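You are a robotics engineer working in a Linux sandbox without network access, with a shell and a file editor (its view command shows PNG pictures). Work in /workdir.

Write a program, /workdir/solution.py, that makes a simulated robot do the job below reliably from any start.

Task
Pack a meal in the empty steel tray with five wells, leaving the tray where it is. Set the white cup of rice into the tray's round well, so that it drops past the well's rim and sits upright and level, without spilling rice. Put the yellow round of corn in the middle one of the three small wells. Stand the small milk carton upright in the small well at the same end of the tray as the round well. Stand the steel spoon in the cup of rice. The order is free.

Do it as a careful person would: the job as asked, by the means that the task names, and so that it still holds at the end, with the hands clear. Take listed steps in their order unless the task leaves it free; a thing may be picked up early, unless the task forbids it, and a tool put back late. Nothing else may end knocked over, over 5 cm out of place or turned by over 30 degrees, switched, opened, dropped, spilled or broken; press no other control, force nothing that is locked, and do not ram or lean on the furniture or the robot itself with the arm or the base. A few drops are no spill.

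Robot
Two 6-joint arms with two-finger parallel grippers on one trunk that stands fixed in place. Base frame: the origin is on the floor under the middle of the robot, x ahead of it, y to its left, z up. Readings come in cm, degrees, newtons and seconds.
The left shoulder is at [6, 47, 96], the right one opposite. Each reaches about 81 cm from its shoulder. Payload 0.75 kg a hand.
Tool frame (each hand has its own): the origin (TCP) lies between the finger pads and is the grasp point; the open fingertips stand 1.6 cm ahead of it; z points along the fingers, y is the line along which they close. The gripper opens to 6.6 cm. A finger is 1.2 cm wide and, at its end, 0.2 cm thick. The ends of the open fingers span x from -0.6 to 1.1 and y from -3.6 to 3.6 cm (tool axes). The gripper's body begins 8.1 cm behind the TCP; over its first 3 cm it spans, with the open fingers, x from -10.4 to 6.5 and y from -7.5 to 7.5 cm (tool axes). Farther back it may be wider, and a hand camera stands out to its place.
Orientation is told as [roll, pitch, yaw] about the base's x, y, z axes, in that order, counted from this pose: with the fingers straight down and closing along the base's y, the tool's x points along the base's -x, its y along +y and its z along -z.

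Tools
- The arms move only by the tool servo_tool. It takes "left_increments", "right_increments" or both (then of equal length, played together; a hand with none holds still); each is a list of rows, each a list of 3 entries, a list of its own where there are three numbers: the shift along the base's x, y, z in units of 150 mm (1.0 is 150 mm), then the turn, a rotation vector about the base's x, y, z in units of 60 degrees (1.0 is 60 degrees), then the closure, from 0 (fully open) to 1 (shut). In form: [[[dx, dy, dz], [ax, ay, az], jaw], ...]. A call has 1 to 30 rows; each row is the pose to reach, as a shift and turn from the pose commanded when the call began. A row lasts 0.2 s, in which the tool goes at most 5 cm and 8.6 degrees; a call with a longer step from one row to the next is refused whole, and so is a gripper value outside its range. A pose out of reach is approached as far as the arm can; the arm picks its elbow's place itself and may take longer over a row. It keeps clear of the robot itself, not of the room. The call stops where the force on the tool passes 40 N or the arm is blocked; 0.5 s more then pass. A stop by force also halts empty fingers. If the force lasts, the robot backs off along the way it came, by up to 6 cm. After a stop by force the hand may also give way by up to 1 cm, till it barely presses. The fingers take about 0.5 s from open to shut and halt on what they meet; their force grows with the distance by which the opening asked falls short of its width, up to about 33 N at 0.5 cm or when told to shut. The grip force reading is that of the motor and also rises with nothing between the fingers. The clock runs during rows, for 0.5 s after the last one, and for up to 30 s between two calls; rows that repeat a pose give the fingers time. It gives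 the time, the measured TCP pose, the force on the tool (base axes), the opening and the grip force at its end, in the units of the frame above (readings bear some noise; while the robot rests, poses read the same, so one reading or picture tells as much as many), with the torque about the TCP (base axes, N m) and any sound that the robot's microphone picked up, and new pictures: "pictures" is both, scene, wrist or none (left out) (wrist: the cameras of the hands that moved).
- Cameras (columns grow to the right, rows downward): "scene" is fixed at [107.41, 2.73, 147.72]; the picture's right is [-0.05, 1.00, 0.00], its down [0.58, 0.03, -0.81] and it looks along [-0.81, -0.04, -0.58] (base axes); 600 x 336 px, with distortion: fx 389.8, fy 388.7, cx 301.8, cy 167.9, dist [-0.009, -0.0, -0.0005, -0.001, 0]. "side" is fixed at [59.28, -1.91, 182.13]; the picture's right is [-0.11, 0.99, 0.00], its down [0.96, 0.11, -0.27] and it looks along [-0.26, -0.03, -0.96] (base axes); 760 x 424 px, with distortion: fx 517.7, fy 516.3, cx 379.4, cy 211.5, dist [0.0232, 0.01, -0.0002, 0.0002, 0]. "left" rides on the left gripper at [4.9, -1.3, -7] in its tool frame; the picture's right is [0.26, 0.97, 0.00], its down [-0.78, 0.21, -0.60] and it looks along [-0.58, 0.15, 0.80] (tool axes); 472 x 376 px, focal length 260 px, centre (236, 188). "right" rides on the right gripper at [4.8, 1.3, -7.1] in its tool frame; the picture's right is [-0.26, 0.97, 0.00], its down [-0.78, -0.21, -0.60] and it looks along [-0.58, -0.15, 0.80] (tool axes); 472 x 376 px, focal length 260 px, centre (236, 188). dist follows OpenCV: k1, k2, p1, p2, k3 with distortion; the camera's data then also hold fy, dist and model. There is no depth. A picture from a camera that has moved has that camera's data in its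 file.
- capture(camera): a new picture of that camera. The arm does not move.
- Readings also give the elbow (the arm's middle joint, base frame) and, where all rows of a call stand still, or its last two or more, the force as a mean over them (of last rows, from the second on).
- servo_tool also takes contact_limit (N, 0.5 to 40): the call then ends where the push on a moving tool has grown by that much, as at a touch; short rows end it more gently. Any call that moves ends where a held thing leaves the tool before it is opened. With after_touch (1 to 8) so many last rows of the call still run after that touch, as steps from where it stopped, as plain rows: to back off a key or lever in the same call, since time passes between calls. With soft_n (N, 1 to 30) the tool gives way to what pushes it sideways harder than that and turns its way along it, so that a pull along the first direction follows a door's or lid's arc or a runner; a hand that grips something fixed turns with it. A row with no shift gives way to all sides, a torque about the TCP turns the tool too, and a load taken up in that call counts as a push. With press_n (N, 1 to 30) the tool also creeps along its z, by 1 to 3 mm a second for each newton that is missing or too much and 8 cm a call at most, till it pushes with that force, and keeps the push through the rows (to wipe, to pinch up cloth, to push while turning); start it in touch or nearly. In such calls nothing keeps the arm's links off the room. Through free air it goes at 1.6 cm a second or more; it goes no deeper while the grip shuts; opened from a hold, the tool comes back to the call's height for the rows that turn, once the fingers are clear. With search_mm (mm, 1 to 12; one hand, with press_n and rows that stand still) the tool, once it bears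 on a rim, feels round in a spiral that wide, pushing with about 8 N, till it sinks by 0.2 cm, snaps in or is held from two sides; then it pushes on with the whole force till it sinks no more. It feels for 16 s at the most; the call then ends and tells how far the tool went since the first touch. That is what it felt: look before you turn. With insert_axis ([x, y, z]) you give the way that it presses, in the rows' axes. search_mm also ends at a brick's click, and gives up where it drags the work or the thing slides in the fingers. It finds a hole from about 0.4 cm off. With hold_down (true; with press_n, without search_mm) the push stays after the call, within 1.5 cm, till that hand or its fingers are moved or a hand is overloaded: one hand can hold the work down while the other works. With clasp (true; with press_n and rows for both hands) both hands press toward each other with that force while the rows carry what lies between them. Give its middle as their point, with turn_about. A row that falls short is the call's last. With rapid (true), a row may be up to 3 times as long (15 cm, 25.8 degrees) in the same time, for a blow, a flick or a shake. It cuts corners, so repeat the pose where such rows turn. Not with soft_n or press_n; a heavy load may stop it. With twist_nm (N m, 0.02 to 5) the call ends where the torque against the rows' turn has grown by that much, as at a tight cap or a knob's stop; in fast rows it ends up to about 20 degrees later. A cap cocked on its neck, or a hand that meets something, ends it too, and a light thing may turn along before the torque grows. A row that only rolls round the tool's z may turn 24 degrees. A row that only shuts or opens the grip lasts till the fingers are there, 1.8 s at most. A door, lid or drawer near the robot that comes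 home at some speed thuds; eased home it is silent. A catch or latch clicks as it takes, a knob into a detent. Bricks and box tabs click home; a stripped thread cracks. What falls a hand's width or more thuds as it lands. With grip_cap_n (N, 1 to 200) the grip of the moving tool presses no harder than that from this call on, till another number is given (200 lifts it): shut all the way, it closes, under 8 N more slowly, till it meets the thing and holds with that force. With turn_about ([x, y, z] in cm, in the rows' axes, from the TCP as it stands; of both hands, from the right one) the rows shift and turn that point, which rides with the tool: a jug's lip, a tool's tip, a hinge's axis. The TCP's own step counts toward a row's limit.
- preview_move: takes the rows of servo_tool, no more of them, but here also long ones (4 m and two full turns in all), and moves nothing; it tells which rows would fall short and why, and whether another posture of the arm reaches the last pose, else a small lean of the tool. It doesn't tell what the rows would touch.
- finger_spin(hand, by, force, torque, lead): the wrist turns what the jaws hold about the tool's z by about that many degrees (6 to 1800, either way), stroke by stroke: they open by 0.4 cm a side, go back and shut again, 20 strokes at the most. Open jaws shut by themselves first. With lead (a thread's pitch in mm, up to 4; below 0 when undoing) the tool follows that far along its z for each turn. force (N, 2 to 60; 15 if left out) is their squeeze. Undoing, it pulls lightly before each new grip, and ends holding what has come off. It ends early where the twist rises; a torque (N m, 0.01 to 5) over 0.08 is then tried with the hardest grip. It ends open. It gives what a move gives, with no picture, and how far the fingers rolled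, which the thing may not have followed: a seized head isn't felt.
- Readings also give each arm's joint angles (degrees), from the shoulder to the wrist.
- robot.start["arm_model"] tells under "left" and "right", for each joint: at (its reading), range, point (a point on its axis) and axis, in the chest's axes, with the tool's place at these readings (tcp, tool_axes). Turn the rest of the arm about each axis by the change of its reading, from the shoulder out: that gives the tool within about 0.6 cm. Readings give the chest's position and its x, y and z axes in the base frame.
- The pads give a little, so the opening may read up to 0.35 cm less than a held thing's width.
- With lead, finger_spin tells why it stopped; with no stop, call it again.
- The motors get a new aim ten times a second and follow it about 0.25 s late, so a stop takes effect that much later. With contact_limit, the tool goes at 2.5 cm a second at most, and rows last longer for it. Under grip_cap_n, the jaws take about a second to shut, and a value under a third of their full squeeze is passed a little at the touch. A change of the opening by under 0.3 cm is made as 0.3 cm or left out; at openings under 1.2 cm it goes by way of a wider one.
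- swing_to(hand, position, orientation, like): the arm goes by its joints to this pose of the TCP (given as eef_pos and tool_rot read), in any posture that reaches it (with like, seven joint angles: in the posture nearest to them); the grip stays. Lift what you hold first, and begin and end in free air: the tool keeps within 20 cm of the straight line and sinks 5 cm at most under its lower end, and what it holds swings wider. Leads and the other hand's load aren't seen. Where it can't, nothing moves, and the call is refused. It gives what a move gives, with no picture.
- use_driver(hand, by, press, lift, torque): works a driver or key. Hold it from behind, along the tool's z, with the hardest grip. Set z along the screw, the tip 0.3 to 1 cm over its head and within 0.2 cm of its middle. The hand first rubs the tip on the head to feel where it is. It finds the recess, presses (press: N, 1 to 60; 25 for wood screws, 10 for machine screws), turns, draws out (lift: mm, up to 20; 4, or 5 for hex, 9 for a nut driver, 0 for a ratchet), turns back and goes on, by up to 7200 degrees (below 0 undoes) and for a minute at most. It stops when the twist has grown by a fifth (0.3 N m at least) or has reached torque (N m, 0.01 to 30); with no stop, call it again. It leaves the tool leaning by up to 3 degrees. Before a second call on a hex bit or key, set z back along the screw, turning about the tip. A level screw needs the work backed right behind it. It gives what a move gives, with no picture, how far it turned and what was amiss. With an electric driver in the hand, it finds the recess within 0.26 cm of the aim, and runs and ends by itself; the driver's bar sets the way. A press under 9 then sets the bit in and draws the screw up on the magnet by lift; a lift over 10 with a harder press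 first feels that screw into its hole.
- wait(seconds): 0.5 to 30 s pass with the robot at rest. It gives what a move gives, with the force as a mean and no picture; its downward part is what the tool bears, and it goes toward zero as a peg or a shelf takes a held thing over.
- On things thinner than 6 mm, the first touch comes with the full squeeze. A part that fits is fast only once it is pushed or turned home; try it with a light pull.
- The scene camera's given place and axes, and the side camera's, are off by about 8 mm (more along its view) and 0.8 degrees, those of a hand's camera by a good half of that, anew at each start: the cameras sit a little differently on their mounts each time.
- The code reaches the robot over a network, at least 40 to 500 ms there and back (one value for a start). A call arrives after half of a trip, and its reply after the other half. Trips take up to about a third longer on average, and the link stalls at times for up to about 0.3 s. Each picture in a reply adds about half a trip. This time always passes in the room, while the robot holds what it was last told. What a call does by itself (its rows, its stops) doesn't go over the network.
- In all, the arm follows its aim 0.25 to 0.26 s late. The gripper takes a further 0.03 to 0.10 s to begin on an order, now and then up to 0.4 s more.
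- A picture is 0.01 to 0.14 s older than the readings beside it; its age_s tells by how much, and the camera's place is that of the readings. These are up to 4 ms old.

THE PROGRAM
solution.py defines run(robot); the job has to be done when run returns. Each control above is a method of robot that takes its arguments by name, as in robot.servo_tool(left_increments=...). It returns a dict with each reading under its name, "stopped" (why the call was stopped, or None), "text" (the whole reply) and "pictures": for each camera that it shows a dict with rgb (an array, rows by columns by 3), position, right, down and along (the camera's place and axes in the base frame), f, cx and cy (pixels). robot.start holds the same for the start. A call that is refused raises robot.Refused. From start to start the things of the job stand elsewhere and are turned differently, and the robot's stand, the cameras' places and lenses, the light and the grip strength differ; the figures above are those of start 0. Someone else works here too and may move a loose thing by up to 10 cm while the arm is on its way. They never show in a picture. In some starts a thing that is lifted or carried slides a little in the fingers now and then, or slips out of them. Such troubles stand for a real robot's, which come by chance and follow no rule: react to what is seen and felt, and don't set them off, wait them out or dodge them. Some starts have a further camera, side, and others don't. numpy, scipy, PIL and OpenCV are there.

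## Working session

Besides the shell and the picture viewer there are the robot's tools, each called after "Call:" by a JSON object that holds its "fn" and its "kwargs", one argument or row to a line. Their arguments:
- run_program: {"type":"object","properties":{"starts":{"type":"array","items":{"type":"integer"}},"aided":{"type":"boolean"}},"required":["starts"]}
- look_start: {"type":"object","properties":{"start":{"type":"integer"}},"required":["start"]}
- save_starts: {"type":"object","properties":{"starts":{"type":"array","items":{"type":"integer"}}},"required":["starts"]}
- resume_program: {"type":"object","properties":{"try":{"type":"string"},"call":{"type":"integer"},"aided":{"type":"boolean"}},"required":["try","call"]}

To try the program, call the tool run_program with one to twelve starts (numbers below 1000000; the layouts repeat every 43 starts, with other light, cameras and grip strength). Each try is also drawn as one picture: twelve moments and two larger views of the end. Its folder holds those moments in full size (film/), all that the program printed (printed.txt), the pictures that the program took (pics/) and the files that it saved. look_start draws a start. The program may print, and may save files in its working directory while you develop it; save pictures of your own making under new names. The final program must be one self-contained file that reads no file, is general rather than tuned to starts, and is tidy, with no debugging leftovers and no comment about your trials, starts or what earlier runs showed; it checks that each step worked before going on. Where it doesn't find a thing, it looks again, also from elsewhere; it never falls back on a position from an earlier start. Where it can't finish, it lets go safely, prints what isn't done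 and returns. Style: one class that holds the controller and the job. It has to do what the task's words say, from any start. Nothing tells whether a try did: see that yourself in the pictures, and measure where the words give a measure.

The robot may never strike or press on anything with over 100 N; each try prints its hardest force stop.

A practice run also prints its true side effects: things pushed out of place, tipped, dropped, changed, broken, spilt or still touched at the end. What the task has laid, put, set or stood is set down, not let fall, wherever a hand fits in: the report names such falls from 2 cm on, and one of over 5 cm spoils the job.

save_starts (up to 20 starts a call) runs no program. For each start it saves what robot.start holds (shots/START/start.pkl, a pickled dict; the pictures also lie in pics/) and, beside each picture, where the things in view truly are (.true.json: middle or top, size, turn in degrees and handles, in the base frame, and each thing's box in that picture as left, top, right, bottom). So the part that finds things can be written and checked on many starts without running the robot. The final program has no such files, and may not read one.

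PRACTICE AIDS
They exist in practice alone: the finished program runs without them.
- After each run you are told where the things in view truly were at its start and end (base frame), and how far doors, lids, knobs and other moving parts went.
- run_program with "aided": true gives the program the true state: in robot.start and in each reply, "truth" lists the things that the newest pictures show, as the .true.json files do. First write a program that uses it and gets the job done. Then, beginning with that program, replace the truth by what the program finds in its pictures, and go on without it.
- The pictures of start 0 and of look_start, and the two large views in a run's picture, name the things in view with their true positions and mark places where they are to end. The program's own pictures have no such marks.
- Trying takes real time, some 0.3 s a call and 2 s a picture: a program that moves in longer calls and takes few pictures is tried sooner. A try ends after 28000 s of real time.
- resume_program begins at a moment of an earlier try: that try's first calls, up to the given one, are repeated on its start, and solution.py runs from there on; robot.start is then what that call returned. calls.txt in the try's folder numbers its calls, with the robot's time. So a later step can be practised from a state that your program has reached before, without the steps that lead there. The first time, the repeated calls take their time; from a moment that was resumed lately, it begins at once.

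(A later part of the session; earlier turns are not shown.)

```bash
cd /workdir && sed -n 1020,1350p solution.py
```

```text
        shape = np.vstack([block(*(np.linspace(a + 0.5, b - 0.5, n) for a, b, n in zip(low, high, (6, 6, 2))))
                           for low, high in SEALER])
        corners = block(np.arange(35, 70, 0.5), np.arange(-60, 12), [COUNTER])
        fronts, edge = shift(corners[:, 0] + COUNTER_FRONT, 0, COUNTER), line_edge((0, -35, 0), (0, 35, 0), 2)
        score = 0.0
        for view in views:
            orange = (2 * colour_mask(view, "orange") - 1) * view.free
            score += sample(orange, project(view, corners[:, None] + shape)[0]).mean(1)
            score += 0.2 * edge_support(view, fronts, edge, 0.3)[0].mean(1)
        self.station = corners[score.argmax()]

    # ------------------------------------------------------------ finding the things

    def unhidden(self, view, points, name):
        """Which points the view sees past the tray, the fixtures and the other things."""
        toward = view.pose[:3, 3] - points
        reach = np.minimum(np.geomspace(0.5, 45, 26)[:, None], norm(toward))
        rays = points + reach[..., None] * toward / norm(toward)[:, None]
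        return self.distance(rays, (name, "spoon")).min(0) > -0.15

    def sights(self, name, pose, views):
        """(view, the thing's edges that can show in it) for the views that see it at this pose."""
        pairs = []
        for view in views:
            edge = own_edges(name, carry(inverse(pose), view.pose[None, :3, 3])[0])
            points = carry(pose, edge[:, :3])
            if sample(view.free, project(view, points)[0]).sum() > 8:
                edge = edge[self.unhidden(view, points, name)]
                if len(edge) > 8:
                    pairs.append((view, edge))
        return pairs

    def likeness(self, name, pose, views):
        """How well the views bear out the thing at this pose: near 1 if they all show it, 0 if none."""
        agreeing, seen, coloured, shown = np.zeros(2), np.zeros(2), 1.0, 1.0
        for view, edge in self.sights(name, pose, views):
            support, in_sight = edge_support(view, pose, edge, 0.1)
            parts = np.array([first_part(name, edge), ~first_part(name, edge)])
            agreeing += parts @ support
            seen += parts @ in_sight
            points = carry(pose, coloured_points(name, carry(inverse(pose), view.pose[None, :3, 3])[0]))
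            if len(points):
                pixels = project(view, points)[0]
                weight = sample(view.free, pixels) * self.unhidden(view, points, name)
                coloured += sample(colour_mask(view, COLOURS[name]), pixels) @ weight
                shown += weight.sum()
        weight = seen / (seen + 20) + 1e-6
        share = np.maximum(agreeing / (seen + 10), 0.01)
        shape = (share ** (weight / weight.sum())).prod() * min(1.0, 0.75 + weight.min())
        return shape * np.interp(coloured / shown, *COLOUR_FACTOR[name])

    def fit_thing(self, name, guess, views, spread):
        """The thing's pose near a guess, and its likeness there.

        spread: six spreads of a step as for stepped, or rows of such steps that it may have made.
        """
        spread = np.diag(spread) if np.ndim(spread) == 1 else spread
        covariance = spread.T @ spread
        sights = self.sights(name, guess, views)
        if not sights:
            return guess, 0.0
        steps = scatter(covariance, 600)
        slack = np.clip(np.sqrt(covariance.diagonal()[:3].max()) / 4, 0.1, 0.3)
        support = sum(edge_support(view, stepped(guess, steps), edge, slack)[0].sum(1) for view, edge in sights)
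        fits = []
        for k in {0, (support * (1 - 0.02 * surprise(steps, covariance))).argmax()}:
            step = steps[k]
            for slacks in ((slack, 0.1), (0.06, 0.04)):
                step = fit_edges(self.sights(name, stepped(guess, step), views), guess, covariance, slacks, step)[0]
            fits.append((step, self.likeness(name, stepped(guess, step), views)))
        step, likeness = max(fits, key=lambda fit: fit[1] - 0.004 * surprise(fit[0], covariance))
        return stepped(guess, step), likeness

    def colour_map(self, colour, views, z):
        """For each cell of the counter, how much the views agree on a colour at height z."""
        votes, seen = 0.0, 0.5
        for view in views:
            pixels = project(view, map_points(COUNTER + z))[0]
            votes = votes + sample(colour_mask(view, colour) * view.free, pixels)
            seen = seen + sample(view.free, pixels)
        return cv2.GaussianBlur(votes / seen, (0, 0), 1.2 / CELL)

    def guesses(self, name, views, within):
        """Likely poses of a thing that stands as it should, in the cells of the map that within marks."""
        height, edge, yaws = {"cup": (CUP_HEIGHT, CUP_EDGES, [0]),
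                              "corn": (CORN_HEIGHT, CORN_EDGES, [0]),
                              "carton": (CARTON[2], CARTON_EDGES[CARTON_EDGES[:, 2] == CARTON[2]], range(0, 180, 10)),
                              "spoon": (0.55, SPOON_EDGES, range(0, 360, 4))}[name]
        maps = [edge_map(view, COUNTER + height) for view in views]
        field = sum(edges for edges, _ in maps) / (sum(free for _, free in maps) + 1)[..., None]
        part = first_part(name, edge)
        first, second = (match_map(field, edges, yaws, 0.2) for edges in (edge[part], edge[~part]))
        scores = (first + second + 2 * np.minimum(first, second)) / 4
        if name in VIVID:
            scores += self.colour_map(COLOURS[name], views, 2.0)
        else:
            scores -= 0.25 * self.colour_map("any", views, height)
        skip = ("counter", *THINGS) + ("tray",) * (name in self.last_seen and name != "spoon")
        free = (self.distance(map_points(COUNTER), skip) > 0.5) & (MAP_X > self.station[0] + COUNTER_FRONT - 2)
        scores[:, ~(free & within)] = -1
        return [standing(x, y, yaw) for x, y, yaw, _ in peaks(scores, yaws, 8 if name == "spoon" else 4, 2.5)]

    def fallen_guesses(self, name, views):
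        """Likely poses of the corn or the carton on its side, near where its colour shows."""
        x, y, _, _ = peaks(self.colour_map(COLOURS[name], views, 3.0)[None], [0], 1, 0)[0]
        near = np.arange(-2.5, 2.6, 0.5)
        dx, dy, yaw, face = grid(near, near, np.arange(0, 360, 10), (0, 90) if name == "carton" else (0,))
        height = CORN_RADIUS if name == "corn" else np.where(face, CARTON[0], CARTON[1]) / 2
        poses = standing(x + dx, y + dy, yaw, COUNTER + height) @ spin("x", 90) @ spin("z", face) @ shift(z=-1.8)
        edge = CARTON_EDGES if name == "carton" else CORN_EDGES
        support = sum(edge_support(view, poses, edge[::2], 0.25)[0].sum(1) for view in views)
        return list(poses[np.argsort(-support)[:6]])

    def search(self, name, views, within=True):
        """The likeliest pose of a thing in the views, and its likeness."""
        guesses = self.guesses(name, views, within)
        fits = [self.fit_thing(name, guess, views, ON_COUNTER) for guess in guesses]
        if name in self.last_seen:
            fits.append(self.fit_thing(name, self.last_seen[name], views, LOOSE))
            if name in VIVID:
                fits += [self.fit_thing(name, guess, views, CLOSE_UP) for guess in self.fallen_guesses(name, views)]
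            if name == "spoon" and self.in_place("cup"):
                fits.append(self.fit_standing_spoon(views))
        return likeliest(fits)

    def believe(self, name, fit, least):
        """Puts a thing on the map if its likeness is good enough, and else takes it off."""
        pose, likeness = fit
        if likeness > least:
            self.poses[name] = pose
            self.last_seen.pop(name, None)
        elif name in self.poses:
            self.last_seen[name] = self.poses.pop(name)
        return likeness > least

    def locate(self, name):
        """Looks for a thing around where it was last seen, then all over the counter."""
        if name in self.last_seen:
            x, y = self.last_seen[name][:2, 3]
            around = block(x + np.linspace(-10, 10, 5), y + np.linspace(-10, 10, 5), [COUNTER + 2])
            hand = min(HANDS, key=lambda hand: abs(SHOULDER[hand][1] - y))
            for each in HANDS:
                self.park(each)
            views = self.fixed_views()
            for direction in (DOWN, (0.6, 0, -1), (0, 0.7 * MIRROR[hand], -1), (0, -0.5 * MIRROR[hand], -1)):
                views += self.look_from(hand, around, 30, direction)
                looks = len(views) - len(self.fixed_cameras)
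                if looks > 1 and self.believe(name, self.search(name, views, cells_near(self.last_seen[name], 18)),
                                              FOUND if looks < 4 else CONFIRMED + 0.03):
                    return
        self.tries[name] += 3 * (self.surveys > 0)
        views = self.survey()
        for each in THINGS:
            if each not in self.poses:
                self.believe(each, self.search(each, views), FOUND if self.surveys == 1 else CONFIRMED)

    def look_from(self, hand, points, distance, direction, fingers=False):
        tool = self.vantage(hand, points, distance, np.asarray(direction, float))
        if tool is None:
            return []
        self.travel(hand, tool)
        return [self.take_view(hand, fingers)]

    def survey(self):
        """Views of the tray and the counter from all cameras, each time from somewhat elsewhere."""
        aside = np.array((0, (0, 0.5, -0.5)[self.surveys % 3], 0))
        for hand in HANDS:
            self.grip(hand, OPENING)
            self.park(hand)
        views = [self.take_view(name, True) for name in (*self.fixed_cameras, *HANDS)]
        self.find_tray(views, np.arange(0, 360, 5))
        self.find_station(views)
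        for hand in HANDS:
            m = MIRROR[hand]
            tray = carry(self.poses["tray"], TRAY_EDGES[::10, :3])
            front = self.station[0] + COUNTER_FRONT
            strip = block(front + np.array([2, 8, 14]), -m * np.arange(-12, 25, 4), [COUNTER])
            side = block(front + np.arange(2, 31, 7), -m * np.arange(10, 41, 6), [COUNTER + 3])
            for points, distance, direction in ((tray, 32, (0, 0, -1)), (tray, 32, (0.2, m, -1)),
                                                (strip, 32, aside + (0.3, 0, -1)), (side, 34, aside + DOWN)):
                views += self.look_from(hand, points, distance, direction, True)
            self.park(hand)
        self.recalibrate(views)
        self.find_station(views)
        self.usual_tray_fit = np.mean([view.tray_fit for view in views if view.name not in HANDS])
        self.surveys += 1
        return views

    # ------------------------------------------------------------ planning

    def well(self, name):
        """The pose of a thing that stands in the middle of its well."""
        return self.poses["tray"] @ shift(*WELLS[WELL_OF[name]][:2], TRAY_FLOOR)

    def margin(self, hand, ways, width, slack=0.0):
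        """How safe the ways (arrays of tool poses) are: 1 with ample room and reach, 0 or less with none."""
        shape = ways[0].shape[:-2]
        ways = [tools.reshape(-1, 4, 4) for tools in ways]
        margin = np.minimum(np.min([joints_for(hand, tools)[1] for tools in ways], 0) / 1.5, 1)
        for tools in ways:
            ok = margin > 0
            if ok.any():
                fingers = self.finger_room(lifted(tools[ok], slack), width)
                room = np.minimum((fingers + 0.1) / 0.7, self.body_room(hand, tools[ok]) / 1.6)
                margin[ok] = np.minimum(margin[ok], room)
        return np.where(margin > 0, margin, -1).reshape(shape)

    def pick_margin(self, hand, name, tools):
        """The margin for coming down the fingers' line to a grip, and for lifting from it."""
        ways = [backed(tools, d) for d in (0, 2, 5, LOOK_DISTANCE)] + [lifted(tools, 3), self.above(hand, tools)]
        margin = self.margin(hand, ways, GRIP[name].approach, 0.8 * (name == "spoon"))
        if name == "cup":
            # Should it slip, it swings through under the fingers; the counter must not end there.
            landing = 2 * (tools @ shift(*PINCH))[..., 0, 3] - self.poses[name][0, 3]
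            margin = np.minimum(margin, np.interp(landing - self.station[0] - COUNTER_FRONT, (0, 4), (0.55, 1)))
        return margin

    def put_margin(self, hand, name, tools):
        ways = [lifted(tools, h) for h in (0, 2, 4)] + [self.above(hand, tools)]
        ways += [lifted(tools, -1), backed(tools, 3), withdrawn(tools)] if name == "spoon" else [unhooked(tools)]
        with self.supposing(name, None):
            return self.margin(hand, ways, GRIP[name].width + GRIP[name].release)

    def grips(self, name):
        """Tool poses in the thing's frame by (azimuth about its axis, kind of grip), and each kind's cost.

        With a roll of 0 the camera is on the hand's lower side, from where it sees less.
        """
        if name == "spoon":
            along, tilt, roll = grid((-3.0, -4.5, -6.0), (-15, 0, 15, 30, 45), (0, 180))
            grips = shift(along, 0, 0.3 * abs(np.sin(np.radians(tilt)))) @ pointing(0, tilt, roll) @ shift(*-FINGERTIP)
            return grips[None], 0.002 * abs(tilt - 20) - 0.03 * along + 0.1 * (roll == 0)
        heights = {"corn": (2.7, 3.1), "cup": (5.6, 6.1), "carton": (7.2, 8.0)}[name]
        tilts = (0, 15, 25, 35, 40, 45, 50, 55) + ((65, 75, 85, 95) if lying(self.poses[name]) else ())
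        height, tilt, roll, side = grid(heights, tilts, (0, 180), (-1, 1) if name == "cup" else (0,))
        azimuths = np.arange(0, 360, 90 if name == "carton" else 15)
        grips = (spin("z", azimuths)[:, None] @ shift(0, side * CUP_PINCH, height)
                 @ pointing(0, tilt, roll) @ shift(*-PINCH))
        return grips, 0.003 * tilt * (1 + (roll == 0)) + 0.25 * (height - height.min())

    def goals(self, hand, name, spot):
        """Poses in which a thing may be let go, how far above its rest each is, and each one's cost.

        spot is a place on the counter, or None for the place that the job gives it.
        """
        if name == "spoon" and spot is None:
            azimuth, face = grid(np.arange(0, 360, 10), (0, 180))
            foot = CUP_INSIDE - 0.35 - (CUP_HEIGHT - SPOON_FOOT) * np.tan(np.radians(SPOON_LEAN))
            goals = (shift(*self.poses["cup"][:2, 3], COUNTER + TRAY_FLOOR) @ spin("z", azimuth)
                     @ shift(foot, 0, SPOON_FOOT) @ spin("y", 90 + SPOON_LEAN) @ spin("x", face)
                     @ shift(-SPOON_END, 0, -0.6))
            return goals, 0.0 * azimuth, 0.0 * azimuth
        # The corn lies deep in its well: where the hand doesn't fit, it is let go a little early.
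        early = (0.8, 1.4) if name == "spoon" else (0, 0.6, 1.2) if name == "corn" and spot is None else (0,)
        nearer = (0,) if spot is not None else (0, 0.4) if name == "cup" else (0, 0.8)
        azimuth, early, nearer = grid(np.arange(0, 360, 15), early, nearer)
        rest = self.well(name) if spot is None else spot
        toward = (SHOULDER[hand] - rest[:3, 3])[:2]
        goals = shift(*(nearer * toward[:, None] / norm(toward)), early) @ rest @ spin("z", azimuth)
        return goals, early, 0.3 * early + 0.4 * nearer + 0.08 * (azimuth % 90 > 0)

    def best_move(self, hand, name, picks, taking, grips, cost, spot, turn_cost):
        """Pairs the picks, by (azimuth, kind of grip), with the goals that the same kind of grip reaches."""
        goals, early, goal_cost = self.goals(hand, name, spot)
        puts = goals[:, None] @ grips
        putting = self.put_margin(hand, name, puts)
        taking, before, after = taking[:, None], joints_for(hand, picks)[0][:, None], joints_for(hand, puts)[0]
        margin = np.minimum(taking, putting)
        turn = turn_between(picks[:, None], puts)
        if self.stays_level(name):
            margin = np.where((turn < 140) & (abs(before - after)[..., 5] < 170), margin, -1)
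        # A stretched elbow and a straight wrist make the arm less exact.
        strain = sum(0.004 * np.maximum(62 - joints[..., 2], 0) + 0.002 * np.maximum(45 - joints[..., 4], 0)
                     for joints in (before, after))
        repeated = sum(0.15 * (turn_between(picks[:, None], pick) < 20) for pick in self.failed_picks[name])
        score = margin + 0.1 * (taking + putting) - cost - goal_cost[:, None] - turn_cost * turn - strain - repeated
        i, j, k = np.unravel_index(score.argmax(), score.shape)
        return Record(hand=hand, name=name, spot=spot, pick=picks[i, k], put=puts[j, k], early=early[j],
                      margin=margin[i, j, k], score=score[i, j, k])

    def plan_move(self, name, spot=None):
        """The best way for either hand to take a thing to its place, or to a spot on the counter."""
        grips, cost = self.grips(name)
        picks = self.poses[name] @ grips
        plans = []
        for hand in HANDS:
            taking = self.pick_margin(hand, name, picks)
            kinds = taking.max(0) >= min(taking.max(), 0)
            plans.append(self.best_move(hand, name, picks[:, kinds], taking[:, kinds],
                                        grips[0, kinds], cost[kinds], spot, TURN_COST))
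        return max(plans, key=lambda plan: plan.score)

    def plan_put(self, hand, spot, turn_cost=TURN_COST):
        """The best way to set down what the hand holds, as it lies in the fingers now.

        It may come down a little tilted: it rights itself when let go.
        """
        name, in_hand = self.held[hand]
        grip = inverse(in_hand)
        tilt, twist = grid((0, -2, 2, -5, 5, -8, 8), (0, -5, 5))
        twists = spin("x", 4 * twist) if name == "spoon" else spin("z", twist)
        grips = twists @ pose_of(np.outer(tilt, (0, 0, 0, *grip[:3, 1]))) @ grip
        picks = np.broadcast_to(self.tool(hand), (1, *grips.shape))
        return self.best_move(hand, name, picks, np.ones((1, len(grips))), grips,
                              0.012 * tilt ** 2 + (0.04 if name == "spoon" else 0.002) * abs(twist), spot, turn_cost)

    def free_spots(self, name, count, near=None):
        """Places on the counter with room for a thing: the best for both arms first, or those near a pose."""
        inward, across, height = grid(np.arange(7, 34, 2), np.arange(6, 53, 2), [0])
        spots = self.station + np.column_stack([COUNTER_FRONT + inward, across, height])
        free = self.distance(spots + (0, 0, 1), ("counter", name)) - norm(hull_points(name)[:, :2]).max()
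        if near is None:
            cost = 0.4 * np.maximum(np.max([norm(spots - SHOULDER[hand]) for hand in HANDS], 0) - 64, 0)
        else:
            cost = 0.25 * norm((spots - near[:3, 3])[:, :2]) + 0.8 * np.maximum(13 - inward, 0)
        merit = np.where(free > 1.5, np.minimum(free, 7) - cost, -np.inf)
        for _ in range(count):
            k = merit.argmax()
            if np.isfinite(merit[k]):
                merit[norm(spots - spots[k]) < 5] = -np.inf
                yield standing(*spots[k, :2])

    def plan_relay(self, name):
        """Plans to a free spot of the counter, from which the thing goes to its place more safely."""
        plans = []
        for spot in self.free_spots(name, 6):
            first = self.plan_move(name, spot)
            with self.supposing(name, lifted(first.put @ inverse(first.pick) @ self.poses[name], -first.early)):
                second = self.plan_move(name)
            first.margin, first.score = min(first.margin, second.margin), min(first.score, second.score) - 0.3
            plans.append(first)
```

```bash
cd /workdir && sed -n 1350,1671p solution.py
```

```text
            plans.append(first)
            if first.margin > 0.9:
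                break
        return plans

    def choose_plan(self, names):
        """The plan for the first of these things that can be moved safely."""
        for name in names:
            plans = [self.plan_move(name)]
            if plans[0].score < 0.45:
                plans += self.plan_relay(name)
            plan = max(plans, key=lambda plan: plan.score)
            if plan.margin > 0:
                return plan
            self.tries[name] += 2
        for name in names:
            self.last_seen[name] = self.poses.pop(name)
        raise Setback(f"there is no safe way to move the {' or the '.join(names)}")

    # ------------------------------------------------------------ picking

    def adjust(self, plan):
        """Looks at the thing that is to be picked, and moves the planned grip along with it."""
        name, before = plan.name, self.poses[plan.name]
        views = [self.take_view(plan.hand)]
        pose, likeness = self.fit_thing(name, before, views, CLOSE_UP)
        rival, rival_likeness = self.search(name, views, cells_near(before, 11))
        # A thing that is found at its place again and again is given the benefit of the doubt.
        benefit = 0.03 * self.tries[name]
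        if rival_likeness > likeness + benefit and norm(rival[:3, 3] - pose[:3, 3]) > 0.8:
            likeness = 0.0
        if not self.believe(name, (pose, likeness), max(CONFIRMED + 0.03 - benefit, 0.15)):
            raise Setback(f"the {name} is no longer where it was")
        plan.pick = pose @ inverse(before) @ plan.pick

    def sink(self, hand, goal, tries, within):
        if not self.creep(hand, goal, tries, within):
            raise Setback(f"the {hand} hand came down on something")

    def pick(self, plan):
        hand, name, grip = plan.hand, plan.name, GRIP[plan.name]
        self.park(other_hand(hand))
        self.failed_picks[name].append(plan.pick)
        self.travel(hand, backed(plan.pick, LOOK_DISTANCE))
        self.adjust(plan)
        self.grip(hand, min(grip.approach + 1.5, OPENING))
        self.sink(hand, backed(plan.pick, 4), 2, 0.4)
        self.adjust(plan)
        self.grip(hand, grip.approach)
        self.sink(hand, backed(plan.pick, 2), 2, 0.25)
        if name == "spoon" and not self.in_place(name):
            self.creep(hand, lifted(plan.pick, 0.7), 3, 0.2)
            self.touch_down(hand, DOWN, 4.5)
        else:
            self.sink(hand, plan.pick, 3, 0.15)
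        self.grip(hand, 0, grip.force)
        rest = self.poses.pop(name)
        self.held[hand] = name, inverse(self.tool(hand)) @ rest
        self.check_grip(hand)
        self.rise(hand)
        self.look_at_load(hand)
        self.failed_picks[name].pop()
        self.put_back_if_slid(hand, rest)
        self.bring_inward(hand)

    def put_back_if_slid(self, hand, rest):
        """A thing that hangs by its very top is set straight down, to be taken anew."""
        name, in_hand = self.held[hand]
        pose = self.tool(hand) @ in_hand
        hold = (inverse(in_hand) @ shift(*FINGERTIP))[2, 3]
        if hold > HIGHEST_HOLD.get(name, np.inf) and angle_from_up(pose[:3, 2]) < 12 and self.tries[name] < 5:
            back = shift(*(rest - pose)[:3, 3]) @ self.tool(hand)
            self.lower(Record(hand=hand, spot=rest, put=back, early=0))
            raise Setback(f"the {name} has slid to the fingertips")

    def bring_inward(self, hand):
        """Takes a load away from the counter's front edge while it is still low."""
        name, in_hand = self.held[hand]
        steps = block(np.arange(10), np.arange(-10, 11, 2), [0])
        tools = shift(*steps.T) @ self.tool(hand)
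        below = carry(tools @ in_hand, hull_points(name)) * (1, 1, 0) + (0, 0, COUNTER + 1)
        to_edge = below[..., 0].min(1) - self.station[0] - COUNTER_FRONT
        to_things = self.distance(below, ("counter",)).min(1)
        merit = np.minimum(np.minimum(to_edge, to_things + 2), 8) - 0.2 * norm(steps)
        merit[(self.room(hand, tools) < 2.5) | (joints_for(hand, tools)[1] < 1.5)] = -np.inf
        best = merit.argmax()
        if to_edge[0] < 5 and steps[best, 0] > 1:
            self.travel(hand, tools[best], 2.0)

    def holds(self, hand):
        return hand in self.held and GRIP[self.held[hand][0]].least < self.width(hand) < GRIP[self.held[hand][0]].most

    def check_grip(self, hand):
        if not self.holds(hand):
            raise Setback(f"the {self.held[hand][0]} is not in the {hand} hand")

    def fit_load(self, name, tool, pose, views):
        """The pose of a held thing that may have slid or swung in the fingers, and its likeness."""
        pinch = tool @ shift(*PINCH)
        # The cup swings down about its rolled lip, the other things about the line of the grip.
        axis = np.cross(pose[:3, 2], pose[:3, 3] - pinch[:3, 3]) if name == "cup" else pinch[:3, 1]
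        grip = GRIP[name]
        changes = [np.zeros(6), *((*sink * DOWN, 0, 0, 0) for sink in grip.sinks),
                   *((0, 0, 0, *swing * axis / norm(axis)) for swing in grip.swings)]
        best = pose, 0.0
        for change in changes:
            rest = inverse(pinch) @ stepped(pinch, change) @ inverse(pinch) @ pose
            spread = 100 * step_between(pinch @ rest, pinch @ pose_of(np.diag(grip.slide) / 100) @ rest)
            fitted, likeness = self.fit_thing(name, pinch @ rest, views, spread)
            best = likeliest([best, (fitted, likeness - any(change) * (0.15 if name == "spoon" else 0.08))])
            if best[1] > 0.5:
                break
        return best

    def look_at_load(self, hand):
        """Sees how the held thing lies in the fingers now."""
        self.check_grip(hand)
        views = self.fixed_views() + [self.take_view(hand)]
        name, in_hand = self.held[hand]
        if name == "spoon" and "cup" in self.poses:
            # The edges of the cup and of the rice behind it would pass for the spoon's.
            for view in views:
                cover(view, carry(self.poses["cup"], hull_points("cup")), 2)
        tool = self.tool(hand)
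        pose, likeness = self.fit_load(name, tool, tool @ in_hand, views)
        if likeness > CONFIRMED:
            self.held[hand] = name, inverse(tool) @ pose

    # ------------------------------------------------------------ putting

    def hover(self, hand, spot):
        """Brings the load over its goal, and returns the plan that fits what is seen from there."""
        plan = self.plan_put(hand, spot)
        height = LIFT + 2 * (plan.name == "spoon")
        for _ in range(3):
            if plan.margin <= 0:
                break
            self.travel(hand, self.above(hand, plan.put, height), 2.0)
            self.look_at_load(hand)
            plan = self.plan_put(hand, spot, 12 * TURN_COST)
            over = self.above(hand, plan.put, height)
            missing = step_between(self.tool(hand), over)
            if plan.margin > 0 and norm(missing[:3]) < 4 and norm(missing[3:]) < 25:
                self.creep(hand, over)
                return plan
        raise Setback(f"the {plan.name} can't be set down as it is held")

    def lower(self, plan):
        """Sets the load down from over its goal, and lets go."""
        hand, (name, in_hand) = plan.hand, self.held[plan.hand]
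        lowest = 0.5 * (plan.early == 0)
        for height, tries in ((5, 3), (2.5, 2), (lowest, 5 if plan.early else 3)):
            if not self.creep(hand, lifted(plan.put, height), tries, 0.25):
                break
        self.check_grip(hand)
        if plan.early == 0 and name == "spoon":
            self.touch_down(hand, (plan.put @ in_hand)[:3, 0], 2)
        elif plan.early == 0:
            self.touch_down(hand, DOWN, 3)
        if self.tool(hand)[2, 3] - plan.put[2, 3] + plan.early > 2.2:
            raise Setback(f"the {name} doesn't go down into its place")
        self.let_go(hand, plan.spot)

    def let_go(self, hand, spot):
        """Opens the fingers, no wider than need be till they are clear, and takes the hand away."""
        name, in_hand = self.held.pop(hand)
        pose = self.tool(hand) @ in_hand
        in_cup = name == "spoon" and spot is None
        floor = COUNTER + TRAY_FLOOR * (spot is None)
        self.poses[name] = pose if in_cup else standing(*pose[:2, 3], yaw_of(pose), floor)
        self.unchecked = hand, name
        self.dropped.discard(name)
        self.grip(hand, self.width(hand) + GRIP[name].release)
        self.loosen_tray()
        if in_cup:
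            self.creep(hand, withdrawn(self.tool(hand)))
        else:
            self.draw_up(hand, LIFT + 2)
        self.grip(hand, OPENING)

    def draw_up(self, hand, height):
        """Takes opened fingers up from around a thing."""
        tool = self.tool(hand)
        if not np.allclose(unhooked(tool), tool):
            self.creep(hand, unhooked(tool), 2, 0.6)
        self.rise(hand, height)

    # ------------------------------------------------------------ checking

    def in_place(self, name):
        """Whether the thing was last seen as the job wants it."""
        if name not in self.poses:
            return False
        pose = self.poses[name]
        if name == "spoon":
            if not self.in_place("cup"):
                return False
            tip = carry(pose, np.array([(SPOON_END, 0, 0.6)]))[0] - self.poses["cup"][:3, 3]
            return norm(tip[:2]) < CUP_INSIDE and tip[2] < 3.5 and angle_from_up(-pose[:3, 0]) < 55
        if name == "corn":
            middle = carry(inverse(self.well(name)) @ pose, np.array([(0, 0, CORN_HEIGHT / 2)]))[0]
            return abs(middle[:2]).max() < 2.5 and middle[2] < 3.6
        foot = (inverse(self.well(name)) @ pose)[:3, 3]
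        return abs(foot[:2]).max() < 2.8 and foot[2] < 1.2 and angle_from_up(pose[:3, 2]) < 9

    def rim_break(self, view):
        """By what share the brightness of the cup's plain rim is broken at most, as by a handle across it."""
        ring = carry(self.poses["cup"], oval_edge(0, 0, CUP_HEIGHT, 4.75, 4.75, 0.1)[:, :3])
        pixels = project(view, ring)[0]
        brightness = sample(view.rgb.mean(2), pixels)
        usual = median_filter(brightness, 51, mode="wrap")
        clear = minimum_filter((sample(view.free, pixels) > 0.9) & self.unhidden(view, ring, "cup"), 9, mode="wrap")
        return (clear * abs(brightness - usual) / (usual + 0.05)).max()

    def fit_standing_spoon(self, views):
        """Finds where the spoon's handle crosses the cup's plain white rim, and fits the spoon there."""
        cup = self.poses["cup"]
        azimuth, lean, roll, depth = grid(np.arange(0, 360, 3), np.arange(12, 52, 4), (0, 180), (0.5, 1.3))
        foot = CUP_INSIDE - (CUP_HEIGHT - depth) * np.tan(np.radians(lean))
        poses = (shift(*cup[:3, 3]) @ spin("z", azimuth) @ shift(foot, 0, depth)
                 @ spin("y", 90 + lean) @ spin("x", roll) @ shift(-SPOON_END, 0, -0.5))
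        handle = SPOON_EDGES[~first_part("spoon", SPOON_EDGES)]
        mouth = carry(cup, oval_edge(0, 0, CUP_HEIGHT, CUP_FLANGE - 0.3, CUP_FLANGE - 0.3)[:, :3])
        support = sum(edge_support(cropped(view, mouth), poses, handle, 0.2)[0].sum(1) for view in views)
        pose, likeness = likeliest(self.fit_thing("spoon", poses[k], views, (0.3, 0.3, 0.4, 3, 3, 8))
                                   for k in np.argsort(-support)[:6])
        return pose, likeness * np.interp(max(map(self.rim_break, views)), (0.1, 0.3), (0.5, 1.5))

    def fit_settled(self, name, views):
        """Fits a thing as it should have come to rest, or tilted if that is much likelier."""
        if name == "spoon" and self.in_place(name):
            return self.fit_standing_spoon(views)
        level, tilted = (self.fit_thing(name, self.poses[name], views, spread) for spread in (CLOSE_UP, LOOSE))
        return tilted if tilted[1] > level[1] + 0.08 else level

    def inspect(self, hand, name):
        """Looks at what was just set down, and at whatever else should be in its place by now."""
        names = [each for each in THINGS if each == name or self.in_place(each)]
        points = np.vstack([carry(self.poses[each], hull_points(each)) for each in names])
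        views = self.look_from(hand, points, 29, DOWN) + self.fixed_views()
        for each in names:
            self.believe(each, self.fit_settled(each, views), CONFIRMED)
        self.unchecked = None

    # ------------------------------------------------------------ the job

    def recover(self):
        """After a setback: clears the hands of what is around them, and notes what may have moved."""
        for hand in HANDS:
            if hand in self.held and not self.holds(hand):
                name, in_hand = self.held.pop(hand)
                pose = self.tool(hand) @ in_hand
                self.last_seen[name] = standing(*pose[:2, 3], yaw_of(pose))
                if carry(pose, hull_points(name))[:, 2].min() > COUNTER + 3.5:
                    self.dropped.add(name)
                self.grip(hand, min(self.width(hand) + 1.6, GRIP[name].approach))
            if hand not in self.parked:
                self.rise(hand, float(np.clip(COUNTER + 18 - self.tool(hand)[2, 3], 1, LIFT + 2)))
                if hand not in self.held:
                    self.grip(hand, OPENING)
        self.loosen_tray()

    def unload(self, hand):
        """Sets down what a setback left in the hand: by turns in its place and on the counter."""
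        name, in_hand = self.held[hand]
        self.tries[name] += 1
        spots = [None] if self.tries[name] % 2 == 0 and self.tries[name] < MOST_TRIES else []
        spots += self.free_spots(name, 12, self.tool(hand) @ in_hand)
        spot = next((spot for spot in spots if self.plan_put(hand, spot).margin > 0), spots[-1])
        self.lower(self.hover(hand, spot))

    def unpacked(self):
        return [name for name in THINGS if name in self.dropped or not self.in_place(name)]

    def step(self):
        """Takes the job one move further. Tells whether there was anything left to do."""
        todo = [name for name in self.unpacked() if self.tries[name] < MOST_TRIES]
        lost = [name for name in todo if name not in self.poses]
        if todo == ["spoon"] and not self.in_place("cup"):
            todo = []
        if self.held:
            self.unload(*self.held)
        elif self.unchecked:
            self.inspect(*self.unchecked)
        elif lost:
            self.locate(lost[0])
        elif todo:
            plan = self.choose_plan([name for name in todo if name != "spoon"] or todo)
            self.tries[plan.name] += 1
            self.pick(plan)
            self.lower(self.hover(plan.hand, plan.spot))
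        else:
            return False
        return True

    def leave(self, hand):
        """Parks the hand. What it may still hold is first lowered till it bears on something."""
        if hand in self.held:
            for _ in range(4):
                self.touch_down(hand, DOWN, 5)
            self.let_go(hand, self.tool(hand))
        self.park(hand)

    def pack(self):
        troubles = (Setback, self.robot.Refused)
        for _ in range(MOST_STEPS):
            try:
                if not self.step():
                    break
            except troubles as trouble:
                print(f"Setback: {trouble}.")
                with suppress(*troubles):
                    self.recover()
        for hand in HANDS:
            with suppress(*troubles):
                self.leave(hand)
        missing = self.unpacked()
        print(f"Not done: the {', the '.join(missing)}." if missing else "The meal is packed.")


def run(robot):
    MealPacker(robot).pack()
```

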